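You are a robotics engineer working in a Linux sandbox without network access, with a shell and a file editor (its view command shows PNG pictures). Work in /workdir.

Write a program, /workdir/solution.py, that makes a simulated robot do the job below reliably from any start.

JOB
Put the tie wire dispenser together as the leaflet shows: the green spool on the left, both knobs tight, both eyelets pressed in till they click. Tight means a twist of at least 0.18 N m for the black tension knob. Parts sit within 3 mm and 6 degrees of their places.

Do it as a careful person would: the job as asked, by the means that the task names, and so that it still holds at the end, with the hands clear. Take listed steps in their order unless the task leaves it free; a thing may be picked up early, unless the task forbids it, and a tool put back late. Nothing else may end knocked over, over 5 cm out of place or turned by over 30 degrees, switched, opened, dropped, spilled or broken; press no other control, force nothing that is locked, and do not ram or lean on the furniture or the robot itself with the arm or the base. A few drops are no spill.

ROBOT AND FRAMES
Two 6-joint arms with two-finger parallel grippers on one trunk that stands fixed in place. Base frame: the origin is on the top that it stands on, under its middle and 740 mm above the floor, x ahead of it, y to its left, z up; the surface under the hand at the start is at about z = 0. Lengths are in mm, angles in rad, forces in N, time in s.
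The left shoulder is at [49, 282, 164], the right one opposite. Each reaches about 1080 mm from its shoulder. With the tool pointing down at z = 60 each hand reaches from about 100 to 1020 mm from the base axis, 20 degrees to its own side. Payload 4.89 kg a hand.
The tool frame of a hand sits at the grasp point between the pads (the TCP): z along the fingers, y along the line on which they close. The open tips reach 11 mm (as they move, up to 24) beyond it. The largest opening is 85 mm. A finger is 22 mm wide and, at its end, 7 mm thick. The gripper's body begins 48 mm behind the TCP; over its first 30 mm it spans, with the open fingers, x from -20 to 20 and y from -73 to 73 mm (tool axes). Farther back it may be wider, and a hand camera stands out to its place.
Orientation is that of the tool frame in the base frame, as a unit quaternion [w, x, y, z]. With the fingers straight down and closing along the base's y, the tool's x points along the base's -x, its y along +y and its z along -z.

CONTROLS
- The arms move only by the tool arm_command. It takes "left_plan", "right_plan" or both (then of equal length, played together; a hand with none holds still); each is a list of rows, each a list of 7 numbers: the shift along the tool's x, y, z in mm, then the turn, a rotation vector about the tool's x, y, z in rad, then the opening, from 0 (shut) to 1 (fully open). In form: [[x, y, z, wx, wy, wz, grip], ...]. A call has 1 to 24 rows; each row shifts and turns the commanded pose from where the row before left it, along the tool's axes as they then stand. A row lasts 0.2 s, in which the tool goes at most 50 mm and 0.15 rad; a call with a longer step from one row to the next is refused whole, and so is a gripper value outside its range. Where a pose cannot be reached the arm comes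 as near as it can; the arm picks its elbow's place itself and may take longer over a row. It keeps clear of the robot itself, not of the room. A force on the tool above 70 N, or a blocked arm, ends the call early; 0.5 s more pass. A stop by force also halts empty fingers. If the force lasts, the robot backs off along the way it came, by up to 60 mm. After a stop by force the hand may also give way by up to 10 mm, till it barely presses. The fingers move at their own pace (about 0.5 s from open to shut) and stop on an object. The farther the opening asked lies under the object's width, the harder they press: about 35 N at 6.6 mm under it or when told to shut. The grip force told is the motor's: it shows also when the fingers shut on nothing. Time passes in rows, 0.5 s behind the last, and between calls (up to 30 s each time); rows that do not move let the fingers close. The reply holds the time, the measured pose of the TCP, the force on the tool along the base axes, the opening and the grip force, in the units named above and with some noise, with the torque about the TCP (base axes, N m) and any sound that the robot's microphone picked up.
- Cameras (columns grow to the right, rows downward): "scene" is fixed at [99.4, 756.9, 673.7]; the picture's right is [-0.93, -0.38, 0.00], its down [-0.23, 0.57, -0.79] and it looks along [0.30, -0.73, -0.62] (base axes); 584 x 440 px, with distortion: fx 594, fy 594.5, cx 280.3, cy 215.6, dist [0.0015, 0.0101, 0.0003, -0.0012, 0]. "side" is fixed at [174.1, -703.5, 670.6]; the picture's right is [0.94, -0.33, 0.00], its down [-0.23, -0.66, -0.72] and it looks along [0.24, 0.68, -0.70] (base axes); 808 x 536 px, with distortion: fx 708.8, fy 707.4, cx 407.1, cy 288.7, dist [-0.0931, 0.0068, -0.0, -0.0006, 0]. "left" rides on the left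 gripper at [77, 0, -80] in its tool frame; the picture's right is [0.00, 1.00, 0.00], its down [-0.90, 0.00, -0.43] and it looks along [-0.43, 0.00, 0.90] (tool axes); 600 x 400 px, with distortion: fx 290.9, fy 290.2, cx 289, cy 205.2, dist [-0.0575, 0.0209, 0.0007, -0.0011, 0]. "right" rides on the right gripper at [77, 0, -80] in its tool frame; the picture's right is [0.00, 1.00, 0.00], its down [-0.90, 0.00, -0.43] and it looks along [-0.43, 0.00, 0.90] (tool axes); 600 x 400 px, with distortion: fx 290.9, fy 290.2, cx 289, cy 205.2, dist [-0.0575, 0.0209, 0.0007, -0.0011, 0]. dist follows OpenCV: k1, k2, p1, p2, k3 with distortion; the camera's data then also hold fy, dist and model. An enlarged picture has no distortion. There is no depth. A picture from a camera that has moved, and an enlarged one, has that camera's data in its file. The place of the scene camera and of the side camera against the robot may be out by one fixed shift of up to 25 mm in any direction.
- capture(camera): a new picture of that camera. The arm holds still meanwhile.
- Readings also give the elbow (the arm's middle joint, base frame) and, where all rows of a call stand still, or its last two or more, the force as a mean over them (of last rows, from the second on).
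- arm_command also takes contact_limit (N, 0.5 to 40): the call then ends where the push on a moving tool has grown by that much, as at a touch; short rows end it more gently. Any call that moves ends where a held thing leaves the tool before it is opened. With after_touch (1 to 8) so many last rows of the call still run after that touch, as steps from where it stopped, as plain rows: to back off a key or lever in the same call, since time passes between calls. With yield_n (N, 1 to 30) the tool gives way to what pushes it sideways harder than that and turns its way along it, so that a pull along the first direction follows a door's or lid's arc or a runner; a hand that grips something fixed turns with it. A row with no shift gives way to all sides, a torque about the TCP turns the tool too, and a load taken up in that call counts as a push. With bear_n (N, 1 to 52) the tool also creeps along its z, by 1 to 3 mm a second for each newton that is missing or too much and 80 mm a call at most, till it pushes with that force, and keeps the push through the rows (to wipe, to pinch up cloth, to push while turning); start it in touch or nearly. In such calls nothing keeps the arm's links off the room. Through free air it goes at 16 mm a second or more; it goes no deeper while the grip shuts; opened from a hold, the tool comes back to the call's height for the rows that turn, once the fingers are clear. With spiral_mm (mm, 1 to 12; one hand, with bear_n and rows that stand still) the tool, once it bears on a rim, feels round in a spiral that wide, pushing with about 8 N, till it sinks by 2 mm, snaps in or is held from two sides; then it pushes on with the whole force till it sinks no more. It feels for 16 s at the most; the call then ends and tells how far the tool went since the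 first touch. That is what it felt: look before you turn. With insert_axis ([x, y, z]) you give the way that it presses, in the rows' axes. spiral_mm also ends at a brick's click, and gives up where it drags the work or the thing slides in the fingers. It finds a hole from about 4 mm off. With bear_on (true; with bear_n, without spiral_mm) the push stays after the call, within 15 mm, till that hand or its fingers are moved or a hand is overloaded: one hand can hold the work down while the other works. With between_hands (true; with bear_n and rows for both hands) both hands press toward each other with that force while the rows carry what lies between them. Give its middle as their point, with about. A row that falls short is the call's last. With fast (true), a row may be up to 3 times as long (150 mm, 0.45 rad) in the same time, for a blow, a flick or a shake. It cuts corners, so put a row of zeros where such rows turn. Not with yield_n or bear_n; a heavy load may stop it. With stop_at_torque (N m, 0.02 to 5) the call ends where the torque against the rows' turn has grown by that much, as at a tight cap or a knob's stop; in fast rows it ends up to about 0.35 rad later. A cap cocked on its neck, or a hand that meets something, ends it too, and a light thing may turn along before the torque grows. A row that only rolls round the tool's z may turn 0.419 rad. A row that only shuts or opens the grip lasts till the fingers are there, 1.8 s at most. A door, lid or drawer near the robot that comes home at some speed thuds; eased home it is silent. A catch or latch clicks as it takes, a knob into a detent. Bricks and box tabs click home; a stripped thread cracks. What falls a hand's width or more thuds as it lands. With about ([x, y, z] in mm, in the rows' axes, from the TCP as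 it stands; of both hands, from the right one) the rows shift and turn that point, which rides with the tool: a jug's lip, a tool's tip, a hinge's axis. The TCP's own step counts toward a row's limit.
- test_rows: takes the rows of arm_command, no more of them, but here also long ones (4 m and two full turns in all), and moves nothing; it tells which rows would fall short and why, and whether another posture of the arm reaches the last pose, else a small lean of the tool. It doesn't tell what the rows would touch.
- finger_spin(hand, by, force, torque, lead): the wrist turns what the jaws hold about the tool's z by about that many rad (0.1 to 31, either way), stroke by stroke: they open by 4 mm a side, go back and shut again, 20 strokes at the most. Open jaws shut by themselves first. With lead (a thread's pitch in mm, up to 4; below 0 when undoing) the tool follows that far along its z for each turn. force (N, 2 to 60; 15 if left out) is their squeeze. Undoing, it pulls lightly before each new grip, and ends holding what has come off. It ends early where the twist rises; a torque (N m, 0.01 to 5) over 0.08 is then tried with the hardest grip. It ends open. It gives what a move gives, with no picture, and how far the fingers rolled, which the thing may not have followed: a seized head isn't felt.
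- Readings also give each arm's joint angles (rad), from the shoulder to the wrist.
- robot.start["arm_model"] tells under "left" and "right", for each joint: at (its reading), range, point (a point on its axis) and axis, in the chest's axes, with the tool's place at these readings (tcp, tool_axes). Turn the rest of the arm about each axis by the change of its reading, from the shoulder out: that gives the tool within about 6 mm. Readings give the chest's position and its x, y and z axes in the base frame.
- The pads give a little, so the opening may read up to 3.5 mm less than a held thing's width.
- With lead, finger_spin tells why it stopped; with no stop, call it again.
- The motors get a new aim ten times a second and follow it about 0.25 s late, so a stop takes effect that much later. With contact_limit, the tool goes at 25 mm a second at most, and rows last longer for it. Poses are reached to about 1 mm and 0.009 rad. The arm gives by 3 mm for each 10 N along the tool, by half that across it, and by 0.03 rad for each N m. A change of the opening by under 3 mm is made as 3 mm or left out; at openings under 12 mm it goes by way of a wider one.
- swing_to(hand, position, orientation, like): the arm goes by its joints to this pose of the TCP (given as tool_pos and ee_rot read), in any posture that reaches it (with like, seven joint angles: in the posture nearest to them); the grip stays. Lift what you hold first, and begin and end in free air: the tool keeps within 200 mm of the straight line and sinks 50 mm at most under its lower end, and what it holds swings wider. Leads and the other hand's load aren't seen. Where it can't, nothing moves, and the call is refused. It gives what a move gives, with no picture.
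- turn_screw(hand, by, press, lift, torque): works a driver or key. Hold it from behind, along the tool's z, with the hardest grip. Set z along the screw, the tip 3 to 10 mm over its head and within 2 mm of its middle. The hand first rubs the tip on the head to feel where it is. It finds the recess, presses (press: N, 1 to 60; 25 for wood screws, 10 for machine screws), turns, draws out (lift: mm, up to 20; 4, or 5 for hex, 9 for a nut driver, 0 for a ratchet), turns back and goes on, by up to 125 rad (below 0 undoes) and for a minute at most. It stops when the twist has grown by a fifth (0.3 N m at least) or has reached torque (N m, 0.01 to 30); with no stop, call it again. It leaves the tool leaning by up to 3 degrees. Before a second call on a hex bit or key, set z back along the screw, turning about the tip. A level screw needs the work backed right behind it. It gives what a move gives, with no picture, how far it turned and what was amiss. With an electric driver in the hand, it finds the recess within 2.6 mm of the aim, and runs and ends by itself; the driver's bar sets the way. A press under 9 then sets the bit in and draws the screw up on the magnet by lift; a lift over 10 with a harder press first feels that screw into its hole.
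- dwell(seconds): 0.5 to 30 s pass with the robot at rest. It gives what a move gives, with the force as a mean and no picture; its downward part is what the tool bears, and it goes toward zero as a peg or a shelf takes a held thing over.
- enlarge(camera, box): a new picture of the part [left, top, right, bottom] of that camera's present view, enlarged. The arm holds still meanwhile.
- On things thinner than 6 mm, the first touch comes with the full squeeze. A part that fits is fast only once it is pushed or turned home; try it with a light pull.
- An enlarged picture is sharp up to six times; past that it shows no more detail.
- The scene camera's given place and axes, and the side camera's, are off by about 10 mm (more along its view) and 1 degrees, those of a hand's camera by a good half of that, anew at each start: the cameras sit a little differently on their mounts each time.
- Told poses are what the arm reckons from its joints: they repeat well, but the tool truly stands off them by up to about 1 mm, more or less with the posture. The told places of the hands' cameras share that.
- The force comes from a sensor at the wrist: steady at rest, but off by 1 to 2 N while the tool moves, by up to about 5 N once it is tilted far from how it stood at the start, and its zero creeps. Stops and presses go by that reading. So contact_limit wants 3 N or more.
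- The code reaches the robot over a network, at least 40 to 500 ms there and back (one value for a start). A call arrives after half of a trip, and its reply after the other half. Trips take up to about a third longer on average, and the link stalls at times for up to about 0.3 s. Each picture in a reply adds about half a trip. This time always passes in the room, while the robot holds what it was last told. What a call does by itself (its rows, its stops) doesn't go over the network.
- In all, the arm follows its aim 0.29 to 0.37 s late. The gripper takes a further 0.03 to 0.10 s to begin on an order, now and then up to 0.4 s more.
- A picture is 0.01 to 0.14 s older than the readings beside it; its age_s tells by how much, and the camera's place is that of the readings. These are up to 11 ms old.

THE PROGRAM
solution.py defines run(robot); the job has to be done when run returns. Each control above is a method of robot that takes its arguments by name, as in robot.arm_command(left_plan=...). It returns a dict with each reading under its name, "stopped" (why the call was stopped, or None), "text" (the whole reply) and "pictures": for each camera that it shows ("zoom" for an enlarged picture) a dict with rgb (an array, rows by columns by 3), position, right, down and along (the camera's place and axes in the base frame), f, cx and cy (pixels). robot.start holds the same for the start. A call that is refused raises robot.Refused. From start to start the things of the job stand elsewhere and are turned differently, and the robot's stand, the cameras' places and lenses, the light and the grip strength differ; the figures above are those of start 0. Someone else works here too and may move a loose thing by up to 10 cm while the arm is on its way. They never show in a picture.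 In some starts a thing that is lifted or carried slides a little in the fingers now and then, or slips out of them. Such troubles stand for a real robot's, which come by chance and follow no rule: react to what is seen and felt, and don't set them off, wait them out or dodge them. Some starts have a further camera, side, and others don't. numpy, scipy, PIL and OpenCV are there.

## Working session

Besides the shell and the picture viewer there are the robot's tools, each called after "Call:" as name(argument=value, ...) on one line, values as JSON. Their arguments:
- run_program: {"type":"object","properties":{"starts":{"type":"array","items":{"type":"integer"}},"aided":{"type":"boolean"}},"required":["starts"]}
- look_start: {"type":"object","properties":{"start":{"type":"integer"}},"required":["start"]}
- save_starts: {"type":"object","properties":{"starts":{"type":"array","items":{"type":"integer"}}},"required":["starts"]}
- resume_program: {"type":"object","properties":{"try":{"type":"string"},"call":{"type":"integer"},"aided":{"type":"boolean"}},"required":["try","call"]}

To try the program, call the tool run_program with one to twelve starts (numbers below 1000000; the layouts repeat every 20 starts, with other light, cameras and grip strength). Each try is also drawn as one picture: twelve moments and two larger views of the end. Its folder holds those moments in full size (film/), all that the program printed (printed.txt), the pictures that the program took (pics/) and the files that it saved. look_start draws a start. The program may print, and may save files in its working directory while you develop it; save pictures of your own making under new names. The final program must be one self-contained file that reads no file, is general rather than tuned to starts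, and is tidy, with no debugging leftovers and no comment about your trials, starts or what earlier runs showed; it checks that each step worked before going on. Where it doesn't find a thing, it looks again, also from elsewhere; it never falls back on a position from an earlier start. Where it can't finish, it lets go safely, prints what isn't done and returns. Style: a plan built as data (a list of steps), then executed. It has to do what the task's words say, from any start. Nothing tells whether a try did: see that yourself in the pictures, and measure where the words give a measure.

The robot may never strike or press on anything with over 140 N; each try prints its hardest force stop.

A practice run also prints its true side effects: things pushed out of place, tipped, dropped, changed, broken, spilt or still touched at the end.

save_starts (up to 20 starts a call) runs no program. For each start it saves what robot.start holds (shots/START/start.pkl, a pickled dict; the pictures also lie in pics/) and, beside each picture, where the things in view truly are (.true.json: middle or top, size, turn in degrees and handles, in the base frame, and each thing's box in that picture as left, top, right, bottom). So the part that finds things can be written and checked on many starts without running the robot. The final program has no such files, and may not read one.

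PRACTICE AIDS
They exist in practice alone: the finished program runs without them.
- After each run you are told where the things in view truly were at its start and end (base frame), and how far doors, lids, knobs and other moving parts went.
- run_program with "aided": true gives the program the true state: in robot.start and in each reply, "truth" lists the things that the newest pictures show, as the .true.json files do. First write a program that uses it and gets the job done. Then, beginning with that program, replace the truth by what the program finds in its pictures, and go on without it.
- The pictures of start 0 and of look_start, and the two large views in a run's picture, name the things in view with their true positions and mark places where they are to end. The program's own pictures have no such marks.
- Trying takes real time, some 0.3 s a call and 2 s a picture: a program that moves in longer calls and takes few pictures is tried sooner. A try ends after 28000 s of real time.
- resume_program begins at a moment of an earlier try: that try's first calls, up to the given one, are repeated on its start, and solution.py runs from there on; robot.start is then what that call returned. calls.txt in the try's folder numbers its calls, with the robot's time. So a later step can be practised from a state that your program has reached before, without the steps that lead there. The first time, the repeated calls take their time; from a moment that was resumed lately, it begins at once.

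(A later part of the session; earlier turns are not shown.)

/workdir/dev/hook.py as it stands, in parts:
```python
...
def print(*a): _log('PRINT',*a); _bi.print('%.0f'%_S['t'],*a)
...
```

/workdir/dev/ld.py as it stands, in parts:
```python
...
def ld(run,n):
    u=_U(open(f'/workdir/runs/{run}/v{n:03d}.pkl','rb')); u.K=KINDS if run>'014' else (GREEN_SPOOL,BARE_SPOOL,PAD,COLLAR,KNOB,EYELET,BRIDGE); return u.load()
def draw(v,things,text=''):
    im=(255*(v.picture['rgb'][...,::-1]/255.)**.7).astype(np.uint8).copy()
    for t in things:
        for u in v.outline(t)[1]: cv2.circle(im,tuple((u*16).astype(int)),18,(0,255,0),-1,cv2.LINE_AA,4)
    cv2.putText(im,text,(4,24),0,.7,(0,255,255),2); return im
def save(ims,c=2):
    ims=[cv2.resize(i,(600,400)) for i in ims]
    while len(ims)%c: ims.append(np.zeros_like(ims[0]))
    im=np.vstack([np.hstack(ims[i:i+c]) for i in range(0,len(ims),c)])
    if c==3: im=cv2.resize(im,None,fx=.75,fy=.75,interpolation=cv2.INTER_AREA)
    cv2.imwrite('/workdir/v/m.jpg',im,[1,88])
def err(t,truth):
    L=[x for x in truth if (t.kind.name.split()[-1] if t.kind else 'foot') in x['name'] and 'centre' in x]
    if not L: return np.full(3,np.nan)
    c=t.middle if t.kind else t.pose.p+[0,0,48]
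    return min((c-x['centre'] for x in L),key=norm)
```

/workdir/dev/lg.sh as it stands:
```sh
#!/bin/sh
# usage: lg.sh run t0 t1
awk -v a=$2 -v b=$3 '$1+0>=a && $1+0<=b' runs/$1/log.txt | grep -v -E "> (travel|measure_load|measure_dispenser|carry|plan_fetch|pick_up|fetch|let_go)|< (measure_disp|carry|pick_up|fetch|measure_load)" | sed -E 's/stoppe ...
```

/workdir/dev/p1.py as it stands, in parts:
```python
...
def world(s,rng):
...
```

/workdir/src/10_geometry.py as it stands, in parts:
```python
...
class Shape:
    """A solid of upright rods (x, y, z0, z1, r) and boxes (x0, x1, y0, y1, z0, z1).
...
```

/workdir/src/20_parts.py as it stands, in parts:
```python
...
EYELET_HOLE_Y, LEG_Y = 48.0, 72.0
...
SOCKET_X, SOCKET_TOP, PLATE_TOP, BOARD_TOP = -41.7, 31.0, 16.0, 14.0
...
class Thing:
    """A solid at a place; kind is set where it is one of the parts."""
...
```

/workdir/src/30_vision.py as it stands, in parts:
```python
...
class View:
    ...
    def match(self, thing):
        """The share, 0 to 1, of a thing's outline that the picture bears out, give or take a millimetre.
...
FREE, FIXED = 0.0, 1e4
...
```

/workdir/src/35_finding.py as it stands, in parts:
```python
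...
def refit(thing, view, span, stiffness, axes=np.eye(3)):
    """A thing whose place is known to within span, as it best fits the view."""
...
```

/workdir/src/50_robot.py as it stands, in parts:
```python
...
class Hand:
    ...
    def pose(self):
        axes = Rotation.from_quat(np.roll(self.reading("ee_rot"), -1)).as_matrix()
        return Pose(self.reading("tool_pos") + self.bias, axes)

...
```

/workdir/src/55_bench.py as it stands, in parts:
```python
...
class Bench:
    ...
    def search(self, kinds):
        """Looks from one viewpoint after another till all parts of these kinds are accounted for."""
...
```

View /workdir/runs/016_start1/film.png

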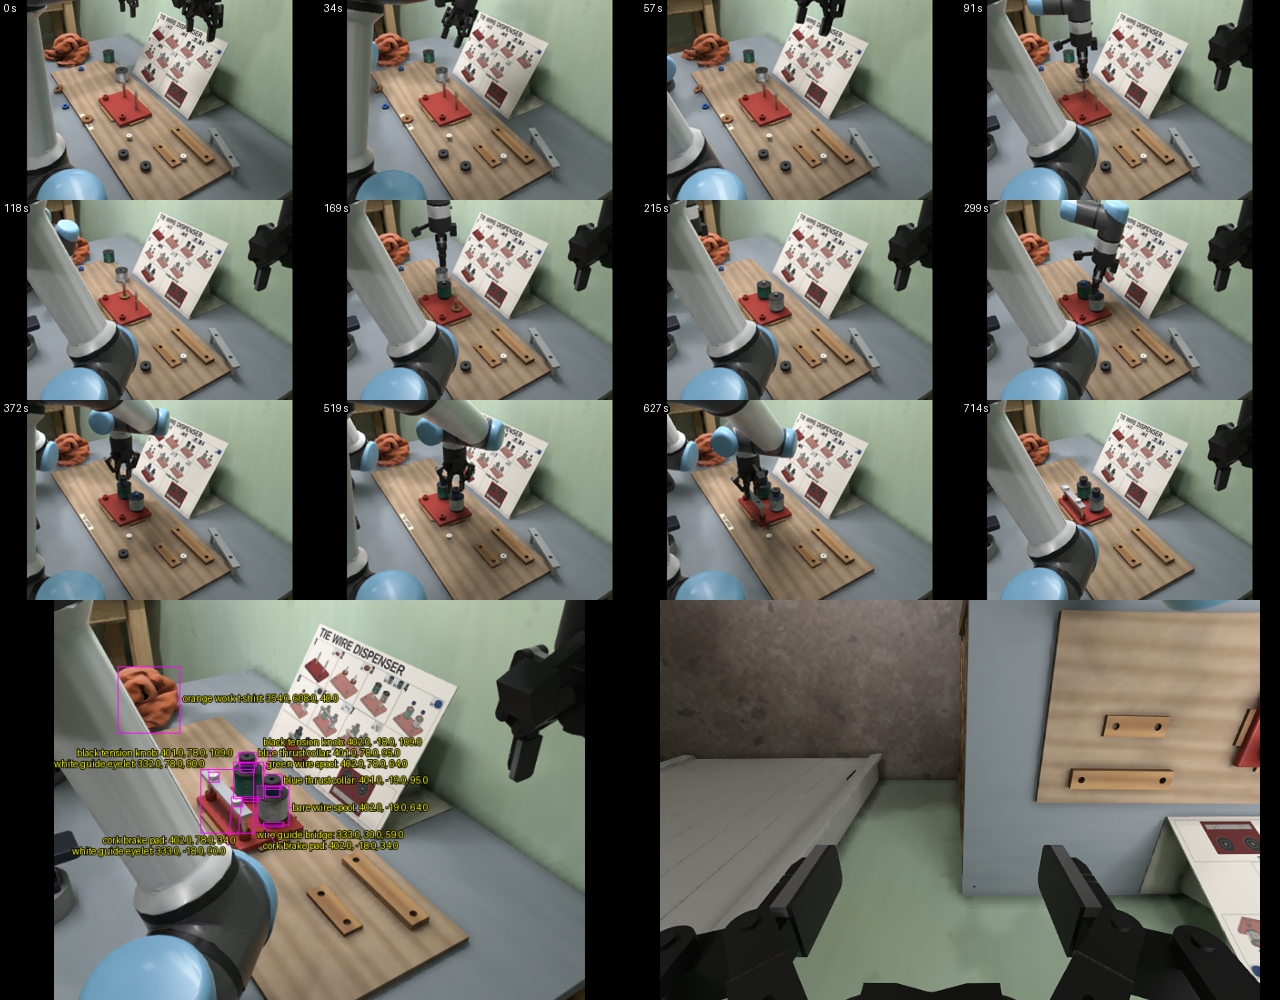

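```bash
cd /workdir && grep -E "recognise <brake" runs/016_start3/log.txt | sed -E 's/ +/ /g' | cut -c1-190; dev/lg.sh 016_start3 110 135 170 | grep -v "! Mis" | tail -8; grep -E "(recognise|refit|fit_held) <guide bridge|refit <thing" runs/016_start12/log.txt | sed -E 's/ +/ /g; s/<guide bridge [^>]*> ->//' | tail -16 | cut -c1-190; dev/lg.sh 016_start12 600 609 170 | grep -v "! Mis"
```

```text
 58.9 #005 recognise <brake pad [191.5 170.5 22. ] z[0. 0. 1.]> -> <brake pad [191.8 171.2 20.6] z[0. 0. 1.]> m 0.94 err [0.8 1.2 1.6] tilt 0/0 0.3s
 58.9 #006 recognise <brake pad [ 325. -236. 22.] z[0. 0. 1.]> -> None 0.2s
 58.9 #007 recognise <brake pad [134.5 251.5 22. ] z[0. 0. 1.]> -> <brake pad [122.4 246.1 3.8] z[0. 0. 1.]> m 0.64 err [ 0.4 0.1 -1.2] tilt 0/0 0.2s
 58.9 #008 recognise <brake pad [329.5 607. 22. ] z[0. 0. 1.]> -> None 0.1s
 58.9 #009 recognise <brake pad [329.5 -21.5 22. ] z[0. 0. 1.]> -> <brake pad [331.6 -26. 35. ] z[-0.004 0.941 0.338]> m 0.72 err [ 140.6 -196. 16. ] tilt 70/0 0.2s
 82.3 #017 recognise <brake pad [191.8 171.2 20.6] z[0. 0. 1.]> -> <brake pad [191.1 169.3 19.6] z[-0. 0. 1.]> m 0.96 err [ 0.1 -0.7 0.6] tilt 0/0 0.3s
 86.5 #018 recognise <brake pad [191.1 169.3 19.6] z[0. 0. 1.]> -> <brake pad [191. 169.2 18.6] z[-0. 0. 1.]> m 0.93 0.93 err [-0. -0.8 -0.4] tilt 0/0 0.7s
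 121.0 #023 recognise <brake pad [331.6 -26. 35. ] z[0. 0. 1.]> -> <brake pad [333.6 -23.8 26.4] z[-0.008 0.919 0.395]> m 0.73 err [ -18.4 -151.8 -8.6] tilt 67/0 0.3s
 125.9 #024 recognise <brake pad [333.6 -23.8 26.4] z[0. 0. 1.]> -> None 0.6s
 131.0 #025 recognise <brake pad [333.6 -23.8 26.4] z[0. 0. 1.]> -> None 0.6s
 142.4 #026 recognise <brake pad [ 325. -234.5 22. ] z[0. 0. 1.]> -> None 0.3s
 142.4 #027 recognise <brake pad [134.5 251.5 22. ] z[0. 0. 1.]> -> <brake pad [122.2 245.8 3.7] z[ 0. -0. 1.]> m 0.63 err [ 0.2 -0.2 -1.3] tilt 0/0 0.2s
 142.4 #028 recognise <brake pad [325. 187. 22.] z[0. 0. 1.]> -> <brake pad [330.6 186.5 36.3] z[-0.001 -0.932 0.363]> m 0.73 err [-21.4 58.5 1.3] tilt 69/0 0.3s
 153.4 #029 recognise <brake pad [330.6 186.5 36.3] z[0. 0. 1.]> -> <brake pad [326.5 182.1 43.8] z[-0.002 -0.99 0.139]> m 0.74 err [-25.5 54.1 8.8] tilt 82/0 0.3s
 157.6 #030 recognise <brake pad [326.5 182.1 43.8] z[0. 0. 1.]> -> None 0.7s
 162.1 #031 recognise <brake pad [326.5 182.1 43.8] z[0. 0. 1.]> -> None 0.7s
 174.3 #032 recognise <brake pad [ 323.5 -216.5 22. ] z[0. 0. 1.]> -> None 0.2s
 174.3 #033 recognise <brake pad [134.5 251.5 22. ] z[0. 0. 1.]> -> <brake pad [122.1 245.8 3.3] z[ 0. -0. 1.]> m 0.63 err [ 0.1 -0.2 -1.7] tilt 0/0 0.2s
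 174.3 #034 recognise <brake pad [329.5 608.5 22. ] z[0. 0. 1.]> -> None 0.1s
 174.3 #035 recognise <brake pad [329.5 -21.5 22. ] z[0. 0. 1.]> -> <brake pad [315.8 -24.3 31.5] z[-0.003 0.933 0.361]> m 0.72 err [ -36.2 -152.3 -3.5] tilt 69/0 0.3s
 184.9 #036 recognise <brake pad [315.8 -24.3 31.5] z[0. 0. 1.]> -> None 0.2s
 188.1 #037 recognise <brake pad [315.8 -24.3 31.5] z[0. 0. 1.]> -> None 0.5s
 125.9 c91 R 14 [317.1 -23.5 141.8] F [0.2 0. -0.7] w 85.3 g 0.0 j6 0.71 
 125.9 #024 recognise <brake pad [333.6 -23.8 26.4]> -> None 0.6s
 131.0 c94 R 14 [333.7 -7.8 141.3] F [-0.2 0.2 0.3] w 85.3 g 0.1 j6 2.28 
 131.0 #025 recognise <brake pad [333.6 -23.8 26.4]> -> None 0.6s
 131.0 PRINT right brake pad: the brake pad isn't where it was seen
 131.0 > recover
 133.0 c96 L 1 [370. 560.8 399.9] F [0.6 0. -0.1] w 84.8 g 0.0 j6 -0.84 
 134.0 c97 R 1 [333.7 -7.8 141.3] F [-0.3 0. -0.1] w 85.3 g 0.1 j6 2.28 
 526.6 #071 recognise  None 0.6s
 526.6 #072 recognise  None 0.5s
 534.0 #073 recognise  <guide bridge [541.5 7.8 39.7] z[-0.926 -0.042 -0.376]> m 0.75 err [ 96.7 238.9 19.1] tilt 112/66 1.1s
 542.5 #074 recognise  None 0.8s
 547.3 #075 recognise  None 2.0s
 559.0 #076 recognise  None 0.6s
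 559.0 #077 recognise  None 0.8s
 559.0 #078 recognise  <guide bridge [ 467.9 -206.1 31.1] z[-0.09 0.895 0.437]> m 0.77 err [ 2.1 1.6 -9.8] tilt 64/66 0.9s
 566.9 #079 recognise  <guide bridge [ 466. -207. 36.4] z[-0.078 0.903 0.423]> m 0.70 err [-0. 0.4 -4.2] tilt 65/66 0.8s
 571.1 #080 recognise  <guide bridge [ 466.3 -207.1 39.1] z[-0.066 0.907 0.415]> m 0.67 0.69 err [-0. 0.2 -1.3] tilt 65/66 2.1s
 577.4 #081 refit  <guide bridge [ 467.2 -207. 41. ] z[-0.068 0.907 0.415]> m 0.69 err [0.9 0.3 0.6] tilt 65/66 0.1s
 586.1 #082 fit_held  <guide bridge [369.5 2. 247. ] z[-0.07 0.71 0.701]> m 0.72 err [-0.7 -1.7 1.5] tilt 45/45 2.0s
 592.3 #083 refit  <guide bridge [370.3 2.8 245.3] z[-0.07 0.711 0.7 ]> m 0.89 err [ 0. -0.9 -1.2] tilt 46/45 0.1s
 608.2 #084 fit_held  <guide bridge [263. 79.6 145. ] z[-0.001 0.002 1. ]> m 0.88 err [-0. -0.4 -1. ] tilt 0/0 0.2s
 608.2 #085 refit <thing [374.5 80. 14.3] z[-0. -0. 1.]> -> <thing [373.1 80.9 14.3] z[-0. -0. 1.]> m 0.26 0.2s
 616.9 #086 fit_held  <guide bridge [373.4 280.7 84.1] z[0.004 0.005 1. ]> m 0.84 err [-0.7 0.6 -0.9] tilt 0/1 0.2s
 600.7 c407 L 4 [339.8 78.5 308.7] F [-2.4 1.8 -3.6] Tz 0.170 w 22.1 g 36.5 j6 -0.08 
 604.6 c409 R 15 [370.2 -559.8 400.6] F [0.5 0.2 -1. ] w 85.3 g 0.1 j6 -0.83 
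 604.6 < pass_bridge left
 604.6 > put_in left <seat guide bridge +0>
 604.6 > hover left <goal [332.2 80.2 83.9]>
 608.2 c411 L 13 [263.5 105. 165.3] F [0.1 -0.5 -0.9] w 22.1 g 36.9 j6 -0.94 
 608.2 < hover <placing [332.2 80.2 83.9] drop 0>
 608.2 #084 fit_held <guide bridge [262.6 79.6 145.1] z[-0.001 0.004 1. ]> -> <guide bridge [263. 79.6 145. ] z[-0.001 0.002 1. ]> m 0.88 err [-0. -0.4 -1. ] tilt 0/0 0.2
 608.2 #085 refit <thing [374.5 80. 14.3]> -> <thing [373.1 80.9 14.3]> m 0.26 0.2s
 608.2 PRINT guide bridge: the dispenser can't be made out
 608.2 > recover
```

```bash
cd /workdir && grep -E "recognise <guide bridge.*-> <" runs/016_start12/log.txt | head -2 | sed -E 's/ +/ /g' | cut -c1-200; python - <<'EOF'
exec(open('/workdir/dev/ld.py').read())
g=lambda r,n:cv2.imread(f'/workdir/runs/016_start{r}/v{n:03d}.jpg')
import subprocess
n=int(re.search(r'#(\d+) recognise <guide bridge.*-> <',open('/workdir/runs/016_start12/log.txt').read())[1])
save([g(3,7),g(3,9),g(3,23),g(12,n),g(12,73),g(12,85)],3)
EOF
```

```text
 51.4 #010 recognise <guide bridge [ 464.4 -229.2 65. ] z[-0.121 -0.07 0.99 ]> -> <guide bridge [ 469.7 -221.4 35.7] z[-0.383 0.707 0.594]> m 0.81 err [ 1.3 1. -6.1] tilt 54/56 0.7s
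 526.6 #070 recognise <guide bridge [ 439.4 -199.8 65. ] z[0.139 0.006 0.99 ]> -> <guide bridge [ 463.7 -205.6 47.1] z[-0.052 0.918 0.394]> m 0.67 err [-3. 1.4 7.2] tilt 67/66 0.7s
```

View /workdir/v/m.jpg

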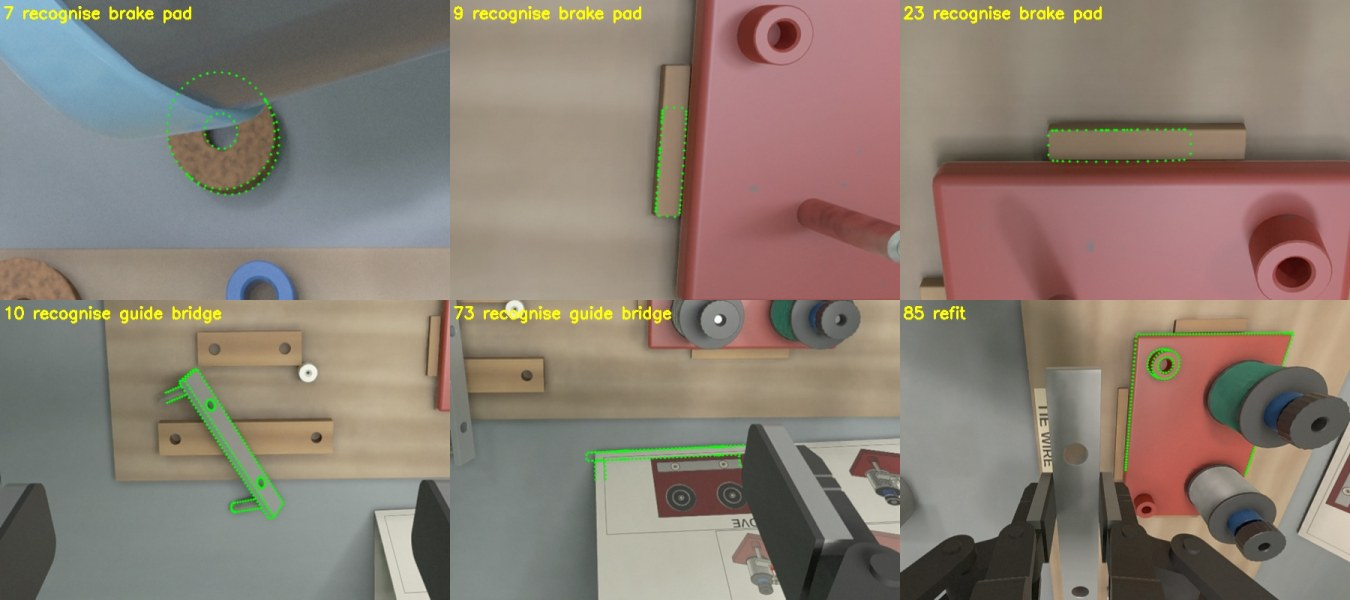

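```bash
cd /workdir && for r in 1 4; do awk '/> put_in .* <seat guide bridge/{p=1} p{print} /< find_seated <guide bridge/{p=0}' runs/016_start$r/log.txt | grep -E "refit|fit_held|CL|contact|bear" | tail -6 | sed -E 's/ +/ /g; s/<(guide bridge|thing) [^>]*> ->//; s/the force on.*//' | cut -c1-170; done; cat > /tmp/a.py <<'EOF'
exec(open('/workdir/dev/ld.py').read())
S=Shape([(SOCKET_X, s * LEG_Y, 15.5, 30.8, 10.75) for s in (-1,1)],rims=[(SOCKET_X, s * LEG_Y, 30.8, 5.9) for s in (-1,1)],spacing=1.5)
ims=[]
for run in ('016_start1','016_start4','016_start12'):
    L=open(f'/workdir/runs/{run}/log.txt').read()
    for m in list(re.finditer(r'#(\d+) fit_held <guide bridge[^\n]*\n[^\n]*#(\d+) refit <thing',L))[-1:]:
        name,a,k,r,T=ld(run,int(m[2])); v=a[1]; held=ld(run,int(m[1]))[3]
        for drop in (0,1):
            if drop: v.screens=[s for s in v.screens if s.kind]
            s=refit(Thing(S,a[0].pose),v,6,(0,0,10,FIXED,FIXED,0))
            print(run,'foot',r.pose.world([SOCKET_X,0,0]),'%.2f'%np.degrees(r.pose.R[1,0]),'sockets',s.pose.world([SOCKET_X,0,0]),'%.2f'%np.degrees(s.pose.R[1,0]),'m %.2f'%v.match(s),'held err',err(held,T), 'held yaw %.2f'%np.degrees(np.arctan(held.pose.R[1,0]/held.pose.R[0,0])),[t['yaw'] for t in T if 'bridge' in t['name']])
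        ims.append(draw(v,[s]))
save(ims,3)
EOF
python /tmp/a.py
```

```text
 601.3 c393 R 4 {'contact_limit': 6.5} [333.6 31. 134. ] F [ 0.7 0.1 -2.6] Tz -0.020 w 22.0 g 23.7 j6 -0.80 
 603.4 #079 fit_held  <guide bridge [263.4 30.4 144.7] z[ 0.002 -0.005 1. ]> m 0.84 err [ 0.4 -0.4 -0.3] tilt 0/1 0.2s
 603.4 #080 refit  <thing [375.7 30. 13.9] z[ 0. -0. 1.]> m 0.32 0.2s
 608.4 c400 R 5 {'contact_limit': 5.5} [333.2 30.2 117.9] F [-0.1 -0.4 -3. ] Tz 0.010 w 22.0 g 24.0 j6 -0.80 stopped in row 4 (right hand): 
 626.6 c401 R 2 {'bear_n': 9, 'spiral_mm': 3, 'insert_axis': [-0.00032579228012867664, 0.002036354151293882, 0.9999753737280543]} [331.9 30.2 101. ] F [ 0.4 -9.5 7.7] Tz 
 629.8 #081 refit  <guide bridge [332.6 30.1 83.6] z[ 0. -0. 1.]> m 0.74 err [-0.4 0.1 -0.4] tilt 0/0 0.1s
 852.2 c540 L 5 {'contact_limit': 5.5} [283.3 4.7 117.4] F [ 0. 0.2 -1.6] Tz -0.010 w 22.0 g 30.7 j6 -0.78 stopped in row 4 (left hand): 
 853.8 c541 L 4 {'contact_limit': 6.5} [282.8 5.2 133.4] F [-0.3 0.5 -1.7] Tz -0.010 w 22.0 g 30.7 j6 -0.77 
 856.1 #114 fit_held  <guide bridge [213.3 -20.3 145.3] z[-0.001 -0.001 1. ]> m 0.89 err [ 0.3 -1.3 -0.7] tilt 0/1 0.3s
 856.1 #115 refit  <thing [325. -19.6 14. ] z[ 0. -0. 1.]> m 0.28 0.3s
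 862.4 c548 L 5 {'contact_limit': 5.5} [282.6 4.5 104.7] F [-0.2 -1.1 -1.6] Tz 0.000 w 22.0 g 30.9 j6 -0.78 stopped in row 5 (left hand): 
 865.4 #116 refit  <guide bridge [283. -20.8 84.4] z[-0. -0. 1.]> m 0.80 err [ 0. -0.8 0.4] tilt 0/0 0.1sTraceback (most recent call last):
  File "/tmp/a.py", line 13, in <module>
    save(ims,3)
    ~~~~^^^^^^^
  File "<string>", line 25, in save
    return _nx.concatenate(arrs, 0, dtype=dtype, casting=casting)
           ~~~~~~~~~~~~~~~^^^^^^^^^^^^^^^^^^^^^^^^^^^^^^^^^^^^^^^
ValueError: need at least one array to concatenate
```

View /workdir/v/m.jpg

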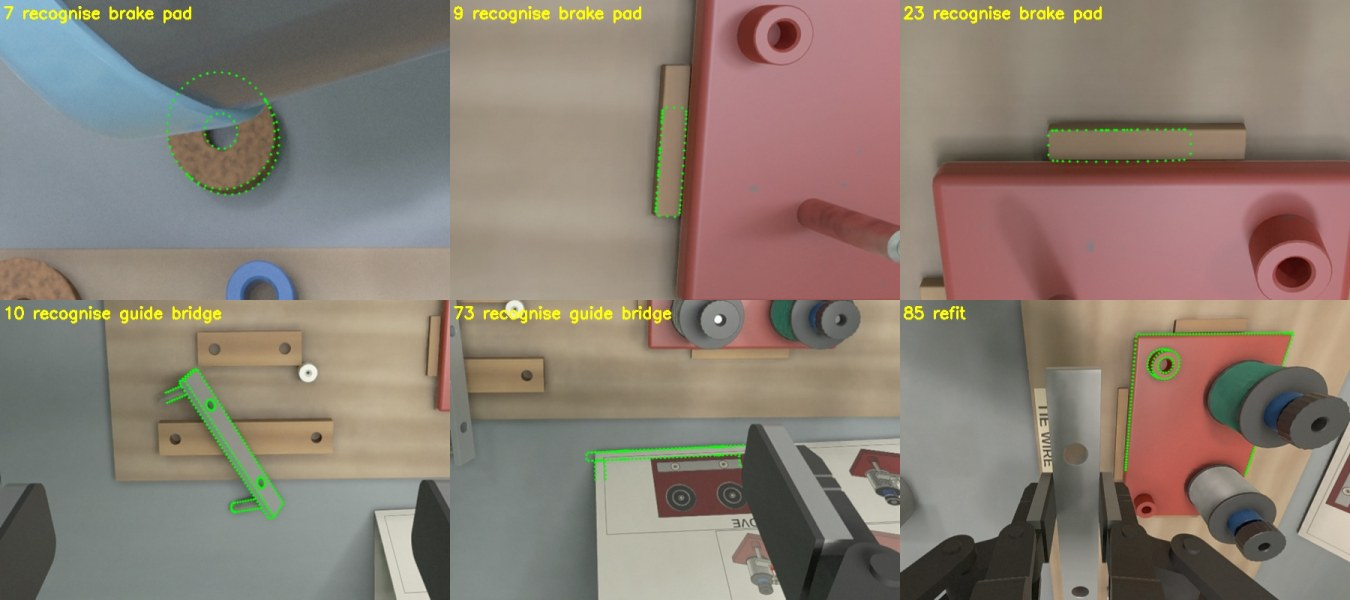

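```bash
cd /workdir && wc -l src/*.py && cat mk.sh && cat src/00_head.py src/10_geometry.py src/20_parts.py
```

```text
   12 src/00_head.py
  143 src/10_geometry.py
  135 src/20_parts.py
  211 src/30_vision.py
  262 src/35_finding.py
  131 src/40_arm.py
  271 src/45_planning.py
  174 src/50_robot.py
  193 src/55_bench.py
  374 src/60_job.py
   62 src/70_plan.py
 1968 total
#!/bin/sh
cd /workdir; cat src/*.py "$@" > solution.py; python -c "import solution" && wc -l solution.py
"""Assembles the tie wire dispenser as its leaflet shows."""
import itertools
from contextlib import suppress
from dataclasses import dataclass, replace
from functools import cached_property, lru_cache

import cv2
import numpy as np
from scipy.linalg import block_diag
from scipy.spatial.transform import Rotation


# ---------------------------------------------------------------------------
# Geometry
# ---------------------------------------------------------------------------
X_AXIS, Y_AXIS, UP = np.eye(3)


def rot(vector):
    return Rotation.from_rotvec(vector).as_matrix()


def rotvec(matrix):
    return Rotation.from_matrix(matrix).as_rotvec()


def norm(v):
    return np.linalg.norm(v, axis=-1)


def unit(v):
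    v = np.asarray(v, float)
    return v / np.maximum(norm(v), 1e-9)[..., None]


def angle(a, b):
    return np.arccos(np.clip(np.sum(unit(a) * unit(b), -1), -1, 1))


def turn_onto(a, b):
    """The least rotation that takes direction a to direction b."""
    axis = np.cross(a, b)
    if norm(axis) < 1e-9:
        axis = np.cross(a, X_AXIS if abs(a[0]) < 0.9 else Y_AXIS)
    return rot(unit(axis) * angle(a, b))


def downward(yaw=0.0, pitch=0.0):
    """Tool axes with the fingers down; a positive pitch swings them toward the camera's side."""
    return rot(UP * yaw) @ np.diag([-1.0, 1.0, -1.0]) @ rot(Y_AXIS * pitch)


class Pose:
    """A rigid placement: position p and axes R."""

    def __init__(self, p=(0, 0, 0), R=np.eye(3)):
        self.p, self.R = np.array(p, float), np.array(R, float)

    def __matmul__(self, other):
        return Pose(self.world(other.p), self.R @ other.R)

    @property
    def z(self):
        return self.R[:, 2]

    def inverse(self):
        return Pose(-self.p @ self.R, self.R.T)

    def world(self, points):
        return np.asarray(points, float) @ self.R.T + self.p

    def local(self, points):
        return (np.asarray(points, float) - self.p) @ self.R

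    def shifted(self, shift):
        return Pose(self.p + shift, self.R)

    def toward(self, other, share):
        turn = rot(rotvec(self.R.T @ other.R) * share)
        return Pose(self.p + (other.p - self.p) * share, self.R @ turn)

    def gap(self, other):
        """Distance and angle to another pose."""
        return norm(other.p - self.p), norm(rotvec(self.R.T @ other.R))


def circle(x, y, z, radius, count):
    a = (np.arange(count) + 0.5) * 2 * np.pi / count
    radial = np.stack([np.cos(a), np.sin(a), 0 * a], 1)
    return radial * radius + [x, y, z], np.cross(UP, radial)


def line(a, b, spacing):
    a, b = np.asarray(a, float), np.asarray(b, float)
    count = int(np.clip(norm(b - a) / spacing + 0.3, 2, 60))
    share = (np.arange(count)[:, None] + 0.5) / count
    return a + (b - a) * share, np.tile(unit(b - a), (count, 1))


class Shape:
    """A solid of upright rods (x, y, z0, z1, r) and boxes (x0, x1, y0, y1, z0, z1).

    rims (x, y, z, r) are circles seen on its faces; spacing is that of its edge samples.
    """

    def __init__(self, rods=(), boxes=(), rims=(), spacing=2.5):
        self.rods = np.array(rods, float).reshape(-1, 5)
        self.boxes = np.sort(np.array(boxes, float).reshape(-1, 3, 2), axis=2)
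        self.spacing = spacing
        circles = [(x, y, z, r) for x, y, z0, z1, r in self.rods for z in (z0, z1)] + list(rims)
        edges = [circle(*c, int(np.clip(6.3 * c[3] / spacing, 16, 48))) for c in circles]
        for box in self.boxes:
            corners = np.array(list(itertools.product(*box)))
            edges += [line(corners[i], corners[i | bit], spacing)
                      for i in range(8) for bit in (1, 2, 4) if not i & bit]
        self.points, self.tangents = (np.concatenate(e) for e in zip(*edges))
        self.radius = norm(self.points).max()
        ends = np.concatenate([self.boxes[:, :, 0], self.boxes[:, :, 1], self.points])
        self.middle, self.half = (ends.max(0) + ends.min(0)) / 2, np.ptp(ends, axis=0) / 2

    def outline(self, eye):
        """Points and tangents of all edges, with the rods' flanks as they show from eye."""
        edges = [(self.points, self.tangents)]
        for x, y, z0, z1, r in self.rods:
            bearing = np.arctan2(eye[1] - y, eye[0] - x)
            spread = np.arccos(r / max(np.hypot(eye[0] - x, eye[1] - y), r))
            for a in (bearing - spread, bearing + spread):
                foot = [x + r * np.cos(a), y + r * np.sin(a)]
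                edges.append(line(foot + [z0], foot + [z1], self.spacing))
        return (np.concatenate(e) for e in zip(*edges))

    def hides(self, points, eye, grow=-0.15):
        """Which of the points the solid, grown by that much, hides from eye."""
        ray = eye - points + 1e-9
        hidden = np.zeros(len(points), bool)
        for box in self.boxes:
            t = np.sort((box + [-grow, grow] - points[:, :, None]) / ray[:, :, None], axis=2)
            hidden |= np.maximum(t[:, :, 0].max(1), 0) < np.minimum(t[:, :, 1].min(1), 1)
        for x, y, z0, z1, r in self.rods:
            t = np.sort(([z0 - grow, z1 + grow] - points[:, 2:]) / ray[:, 2:], axis=1)
            offset, flat = points[:, :2] - [x, y], ray[:, :2]
            a = np.sum(flat ** 2, 1)
            middle = -np.sum(offset * flat, 1) / a
            half = np.sqrt(np.maximum(middle ** 2 - (np.sum(offset ** 2, 1) - (r + grow) ** 2) / a, 0))
            hidden |= (np.maximum(np.maximum(t[:, 0], middle - half), 0)
                       < np.minimum(np.minimum(t[:, 1], middle + half), 1))
        return hidden

    def distance(self, points):
        """Signed distance of points from the solid."""
        excesses = [np.abs(points - box.mean(1)) - np.ptp(box, axis=1) / 2 for box in self.boxes]
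        excesses += [np.stack([norm(points[..., :2] - [x, y]) - r,
                               np.abs(points[..., 2] - (z0 + z1) / 2) - (z1 - z0) / 2], -1)
                     for x, y, z0, z1, r in self.rods]
        return np.min([norm(np.maximum(e, 0)) + np.minimum(e.max(-1), 0) for e in excesses], axis=0)


# ---------------------------------------------------------------------------
# The dispenser's parts, the work board and the gripper
# ---------------------------------------------------------------------------
@dataclass(frozen=True, eq=False)
class Kind:
    """A sort of part. Its origin is the middle of the body that the fingers take, z its axis."""
    name: str
    shape: Shape
    width: float        # across that body
    height: float       # of that body
    stand: float        # of the origin over a top that the part stands on
    colour: str
    count: int
    reversible: bool = True


def ring(radius, height, bore, spacing):
    return Shape([(0, 0, -height / 2, height / 2, radius)], spacing=spacing,
                 rims=[(0, 0, -height / 2, bore), (0, 0, height / 2, bore)])


SPOOL = Shape([(0, 0, -25, -22, 27.4), (0, 0, -22, 22, 26.4), (0, 0, 22, 25, 27.4)],
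              rims=[(0, 0, -25, 7.5), (0, 0, 25, 7.5)], spacing=4)
EYELET_HOLE_Y, LEG_Y = 48.0, 72.0
PAD = Kind("brake pad", ring(20.78, 8.4, 6.3, 2.8), 42, 9, 4.5, "cork", 2)
GREEN_SPOOL = Kind("green spool", SPOOL, 54.8, 50, 25, "green", 1)
BARE_SPOOL = Kind("bare spool", SPOOL, 54.8, 50, 25, "grey", 1)
COLLAR = Kind("thrust collar", ring(12.87, 11.4, 6.4, 2), 26, 12, 6, "blue", 2)
KNOB = Kind("tension knob", Shape([(0, 0, -5.3, 5.4, 15.6), (0, 0, -10.5, -5.3, 9.3)],
                                  rims=[(0, 0, 5.4, 5), (0, 0, -10.5, 5)], spacing=2.2),
            31.6, 11, 10.5, "black", 2, False)
EYELET = Kind("guide eyelet", Shape([(0, 0, -4.6, 5, 8.9), (0, 0, -12, -4.6, 4.75)],
                                    rims=[(0, 0, 5, 3.7)], spacing=1.5), 18, 10, 12, "white", 2, False)
BRIDGE = Kind("guide bridge", Shape([(0, s * LEG_Y, -54, -4, 5) for s in (-1, 1)], [(-11, 11, -84, 84, -4, 4)],
                                    [(0, s * EYELET_HOLE_Y, z, 5.4) for s in (-1, 1) for z in (-4, 4)], 4),
              22, 8, 54, "grey", 1, False)
KINDS = (GREEN_SPOOL, BARE_SPOOL, PAD, COLLAR, BRIDGE, KNOB, EYELET)

# Foot and board share one frame: its origin lies on the board under the middle of the foot.
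SPINDLE_X, SPINDLE_Y, SPINDLE_TOP = 27.3, 48.0, 95.0
SOCKET_X, SOCKET_TOP, PLATE_TOP, BOARD_TOP = -41.7, 31.0, 16.0, 14.0
FOOT = Shape(
    [rod for s in (-1, 1) for rod in ((SOCKET_X, s * LEG_Y, 15.5, 30.8, 10.75),
                                      (SPINDLE_X, s * SPINDLE_Y, 15.5, 82.8, 5.9),
                                      (SPINDLE_X, s * SPINDLE_Y, 84.8, 94, 3.9))],
    [(-63.85, 63.85, -93.73, 93.73, 1, 14.7)],
    [rim for s in (-1, 1) for rim in ((SOCKET_X, s * LEG_Y, 30.8, 5.9),
                                      (SPINDLE_X, s * SPINDLE_Y, SPINDLE_TOP, 3))])
BOARD = Shape(boxes=[(-160, 140, -430, 430, -BOARD_TOP, 0), (-73, 73, -103, 103, 0, 6),
                     (73, 107, -379.5, -200.5, 0, 14), (-17, 17, -337, -233, 0, 7.5)], spacing=8)
SHEET, SHEET_LEAN = Shape(boxes=[(0, 0.5, -210, 210, 0, 306)], spacing=6), 0.524
LEAFLET = Shape(boxes=[(-4, 170, -215, 215, -20, 312)], spacing=15)
BEHIND_BOARD = Shape(boxes=[(-20, 170, -350, 350, -20, 312)], spacing=15)
MAST = Shape(boxes=[(-130, 80, -45, 45, 0, 120), (-130, 25, -45, 45, 0, 900)], spacing=15)
TABLE = Shape(boxes=[(-400, 900, -1200, 1200, -100, 0)], spacing=900)
WALL = Shape(boxes=[(380, 700, -1200, 1200, 0, 1500)], spacing=900)
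ARM_BASES = Shape([(60, y, 0, 20, 80) for y in (-420, 420)])


@dataclass(eq=False)
class Thing:
    """A solid at a place; kind is set where it is one of the parts."""
    shape: Shape
    pose: Pose
    kind: Kind = None

    def moved(self, pose):
        return Thing(self.shape, pose, self.kind)

    def hides(self, points, eye, grow=-0.15):
        return self.shape.hides(self.pose.local(points), self.pose.local(eye), grow)

    @cached_property
    def points(self):
        return self.pose.world(self.shape.points)

    @cached_property
    def middle(self):
        return self.pose.world(self.shape.middle)

    def distance(self, points, enough=np.inf):
        """Signed distances of points from the solid; those over enough may be given too small."""
        local = self.pose.local(points)
        result = (np.abs(local - self.shape.middle) - self.shape.half).max(-1)
        near = result < enough
        if near.any():
            result[near] = self.shape.distance(local[near])
        return result

    def gap(self, other, enough):
        """The distance from another thing, up to enough."""
        if norm(self.middle - other.middle) - norm(self.shape.half) - norm(other.shape.half) > enough:
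            return enough
        return min(self.distance(other.points, enough).min(), other.distance(self.points, enough).min(), enough)

    def edges(self, eye):
        """Points and tangents of the edges that face the eye."""
        local_eye = self.pose.local(eye)
        points, tangents = self.shape.outline(local_eye)
        shown = ~self.shape.hides(points, local_eye)
        return self.pose.world(points[shown]), tangents[shown] @ self.pose.R.T


def part_at(kind, pose):
    return Thing(kind.shape, pose, kind)


MAX_OPENING, PAD_HALF, PAD_LENGTH = 85.0, 11.0, 37.5
CAMERA = Pose([77, 0, -80], np.array([[0, 1, 0], [-0.9023, 0, -0.4311], [-0.4311, 0, 0.9023]]).T)
CAMERA_PITCH = 0.4456       # the pitch of the tool at which its camera looks straight down


def tip(opening):
    """How far the fingertips reach beyond the TCP."""
    return np.sqrt(57.3 ** 2 - (opening / 2 - 6) ** 2) - 33.1


@lru_cache(None)
def fingers(opening):
    """Both fingers in the tool frame, pads first."""
    y, z = opening / 2, tip(opening)
    links = [(PAD_HALF, y, y + 7.5, z - PAD_LENGTH, z),
             (PAD_HALF, y + 7, y + 14, z - PAD_LENGTH, z - 6),
             (14, y + 7, y + 23, z - PAD_LENGTH, z - 22),
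             (20, y, y + 32, z - 58, z - PAD_LENGTH)]
    return Shape(boxes=[(-x, x, s * y0, s * y1, z0, z1) for x, y0, y1, z0, z1 in links for s in (-1, 1)],
                 spacing=3.5)


HAND = Shape([(0, 0, -142, -102, 43)],
             [(-22, 22, -30, 30, -102, -48), (-20, 20, -70, 70, -100, -52),
              (62, 102, -24, 24, -114, -72), (38, 70, -16, 16, -142, -105), (-58, -28, -22, 22, -122, -78)],
             spacing=12)
```

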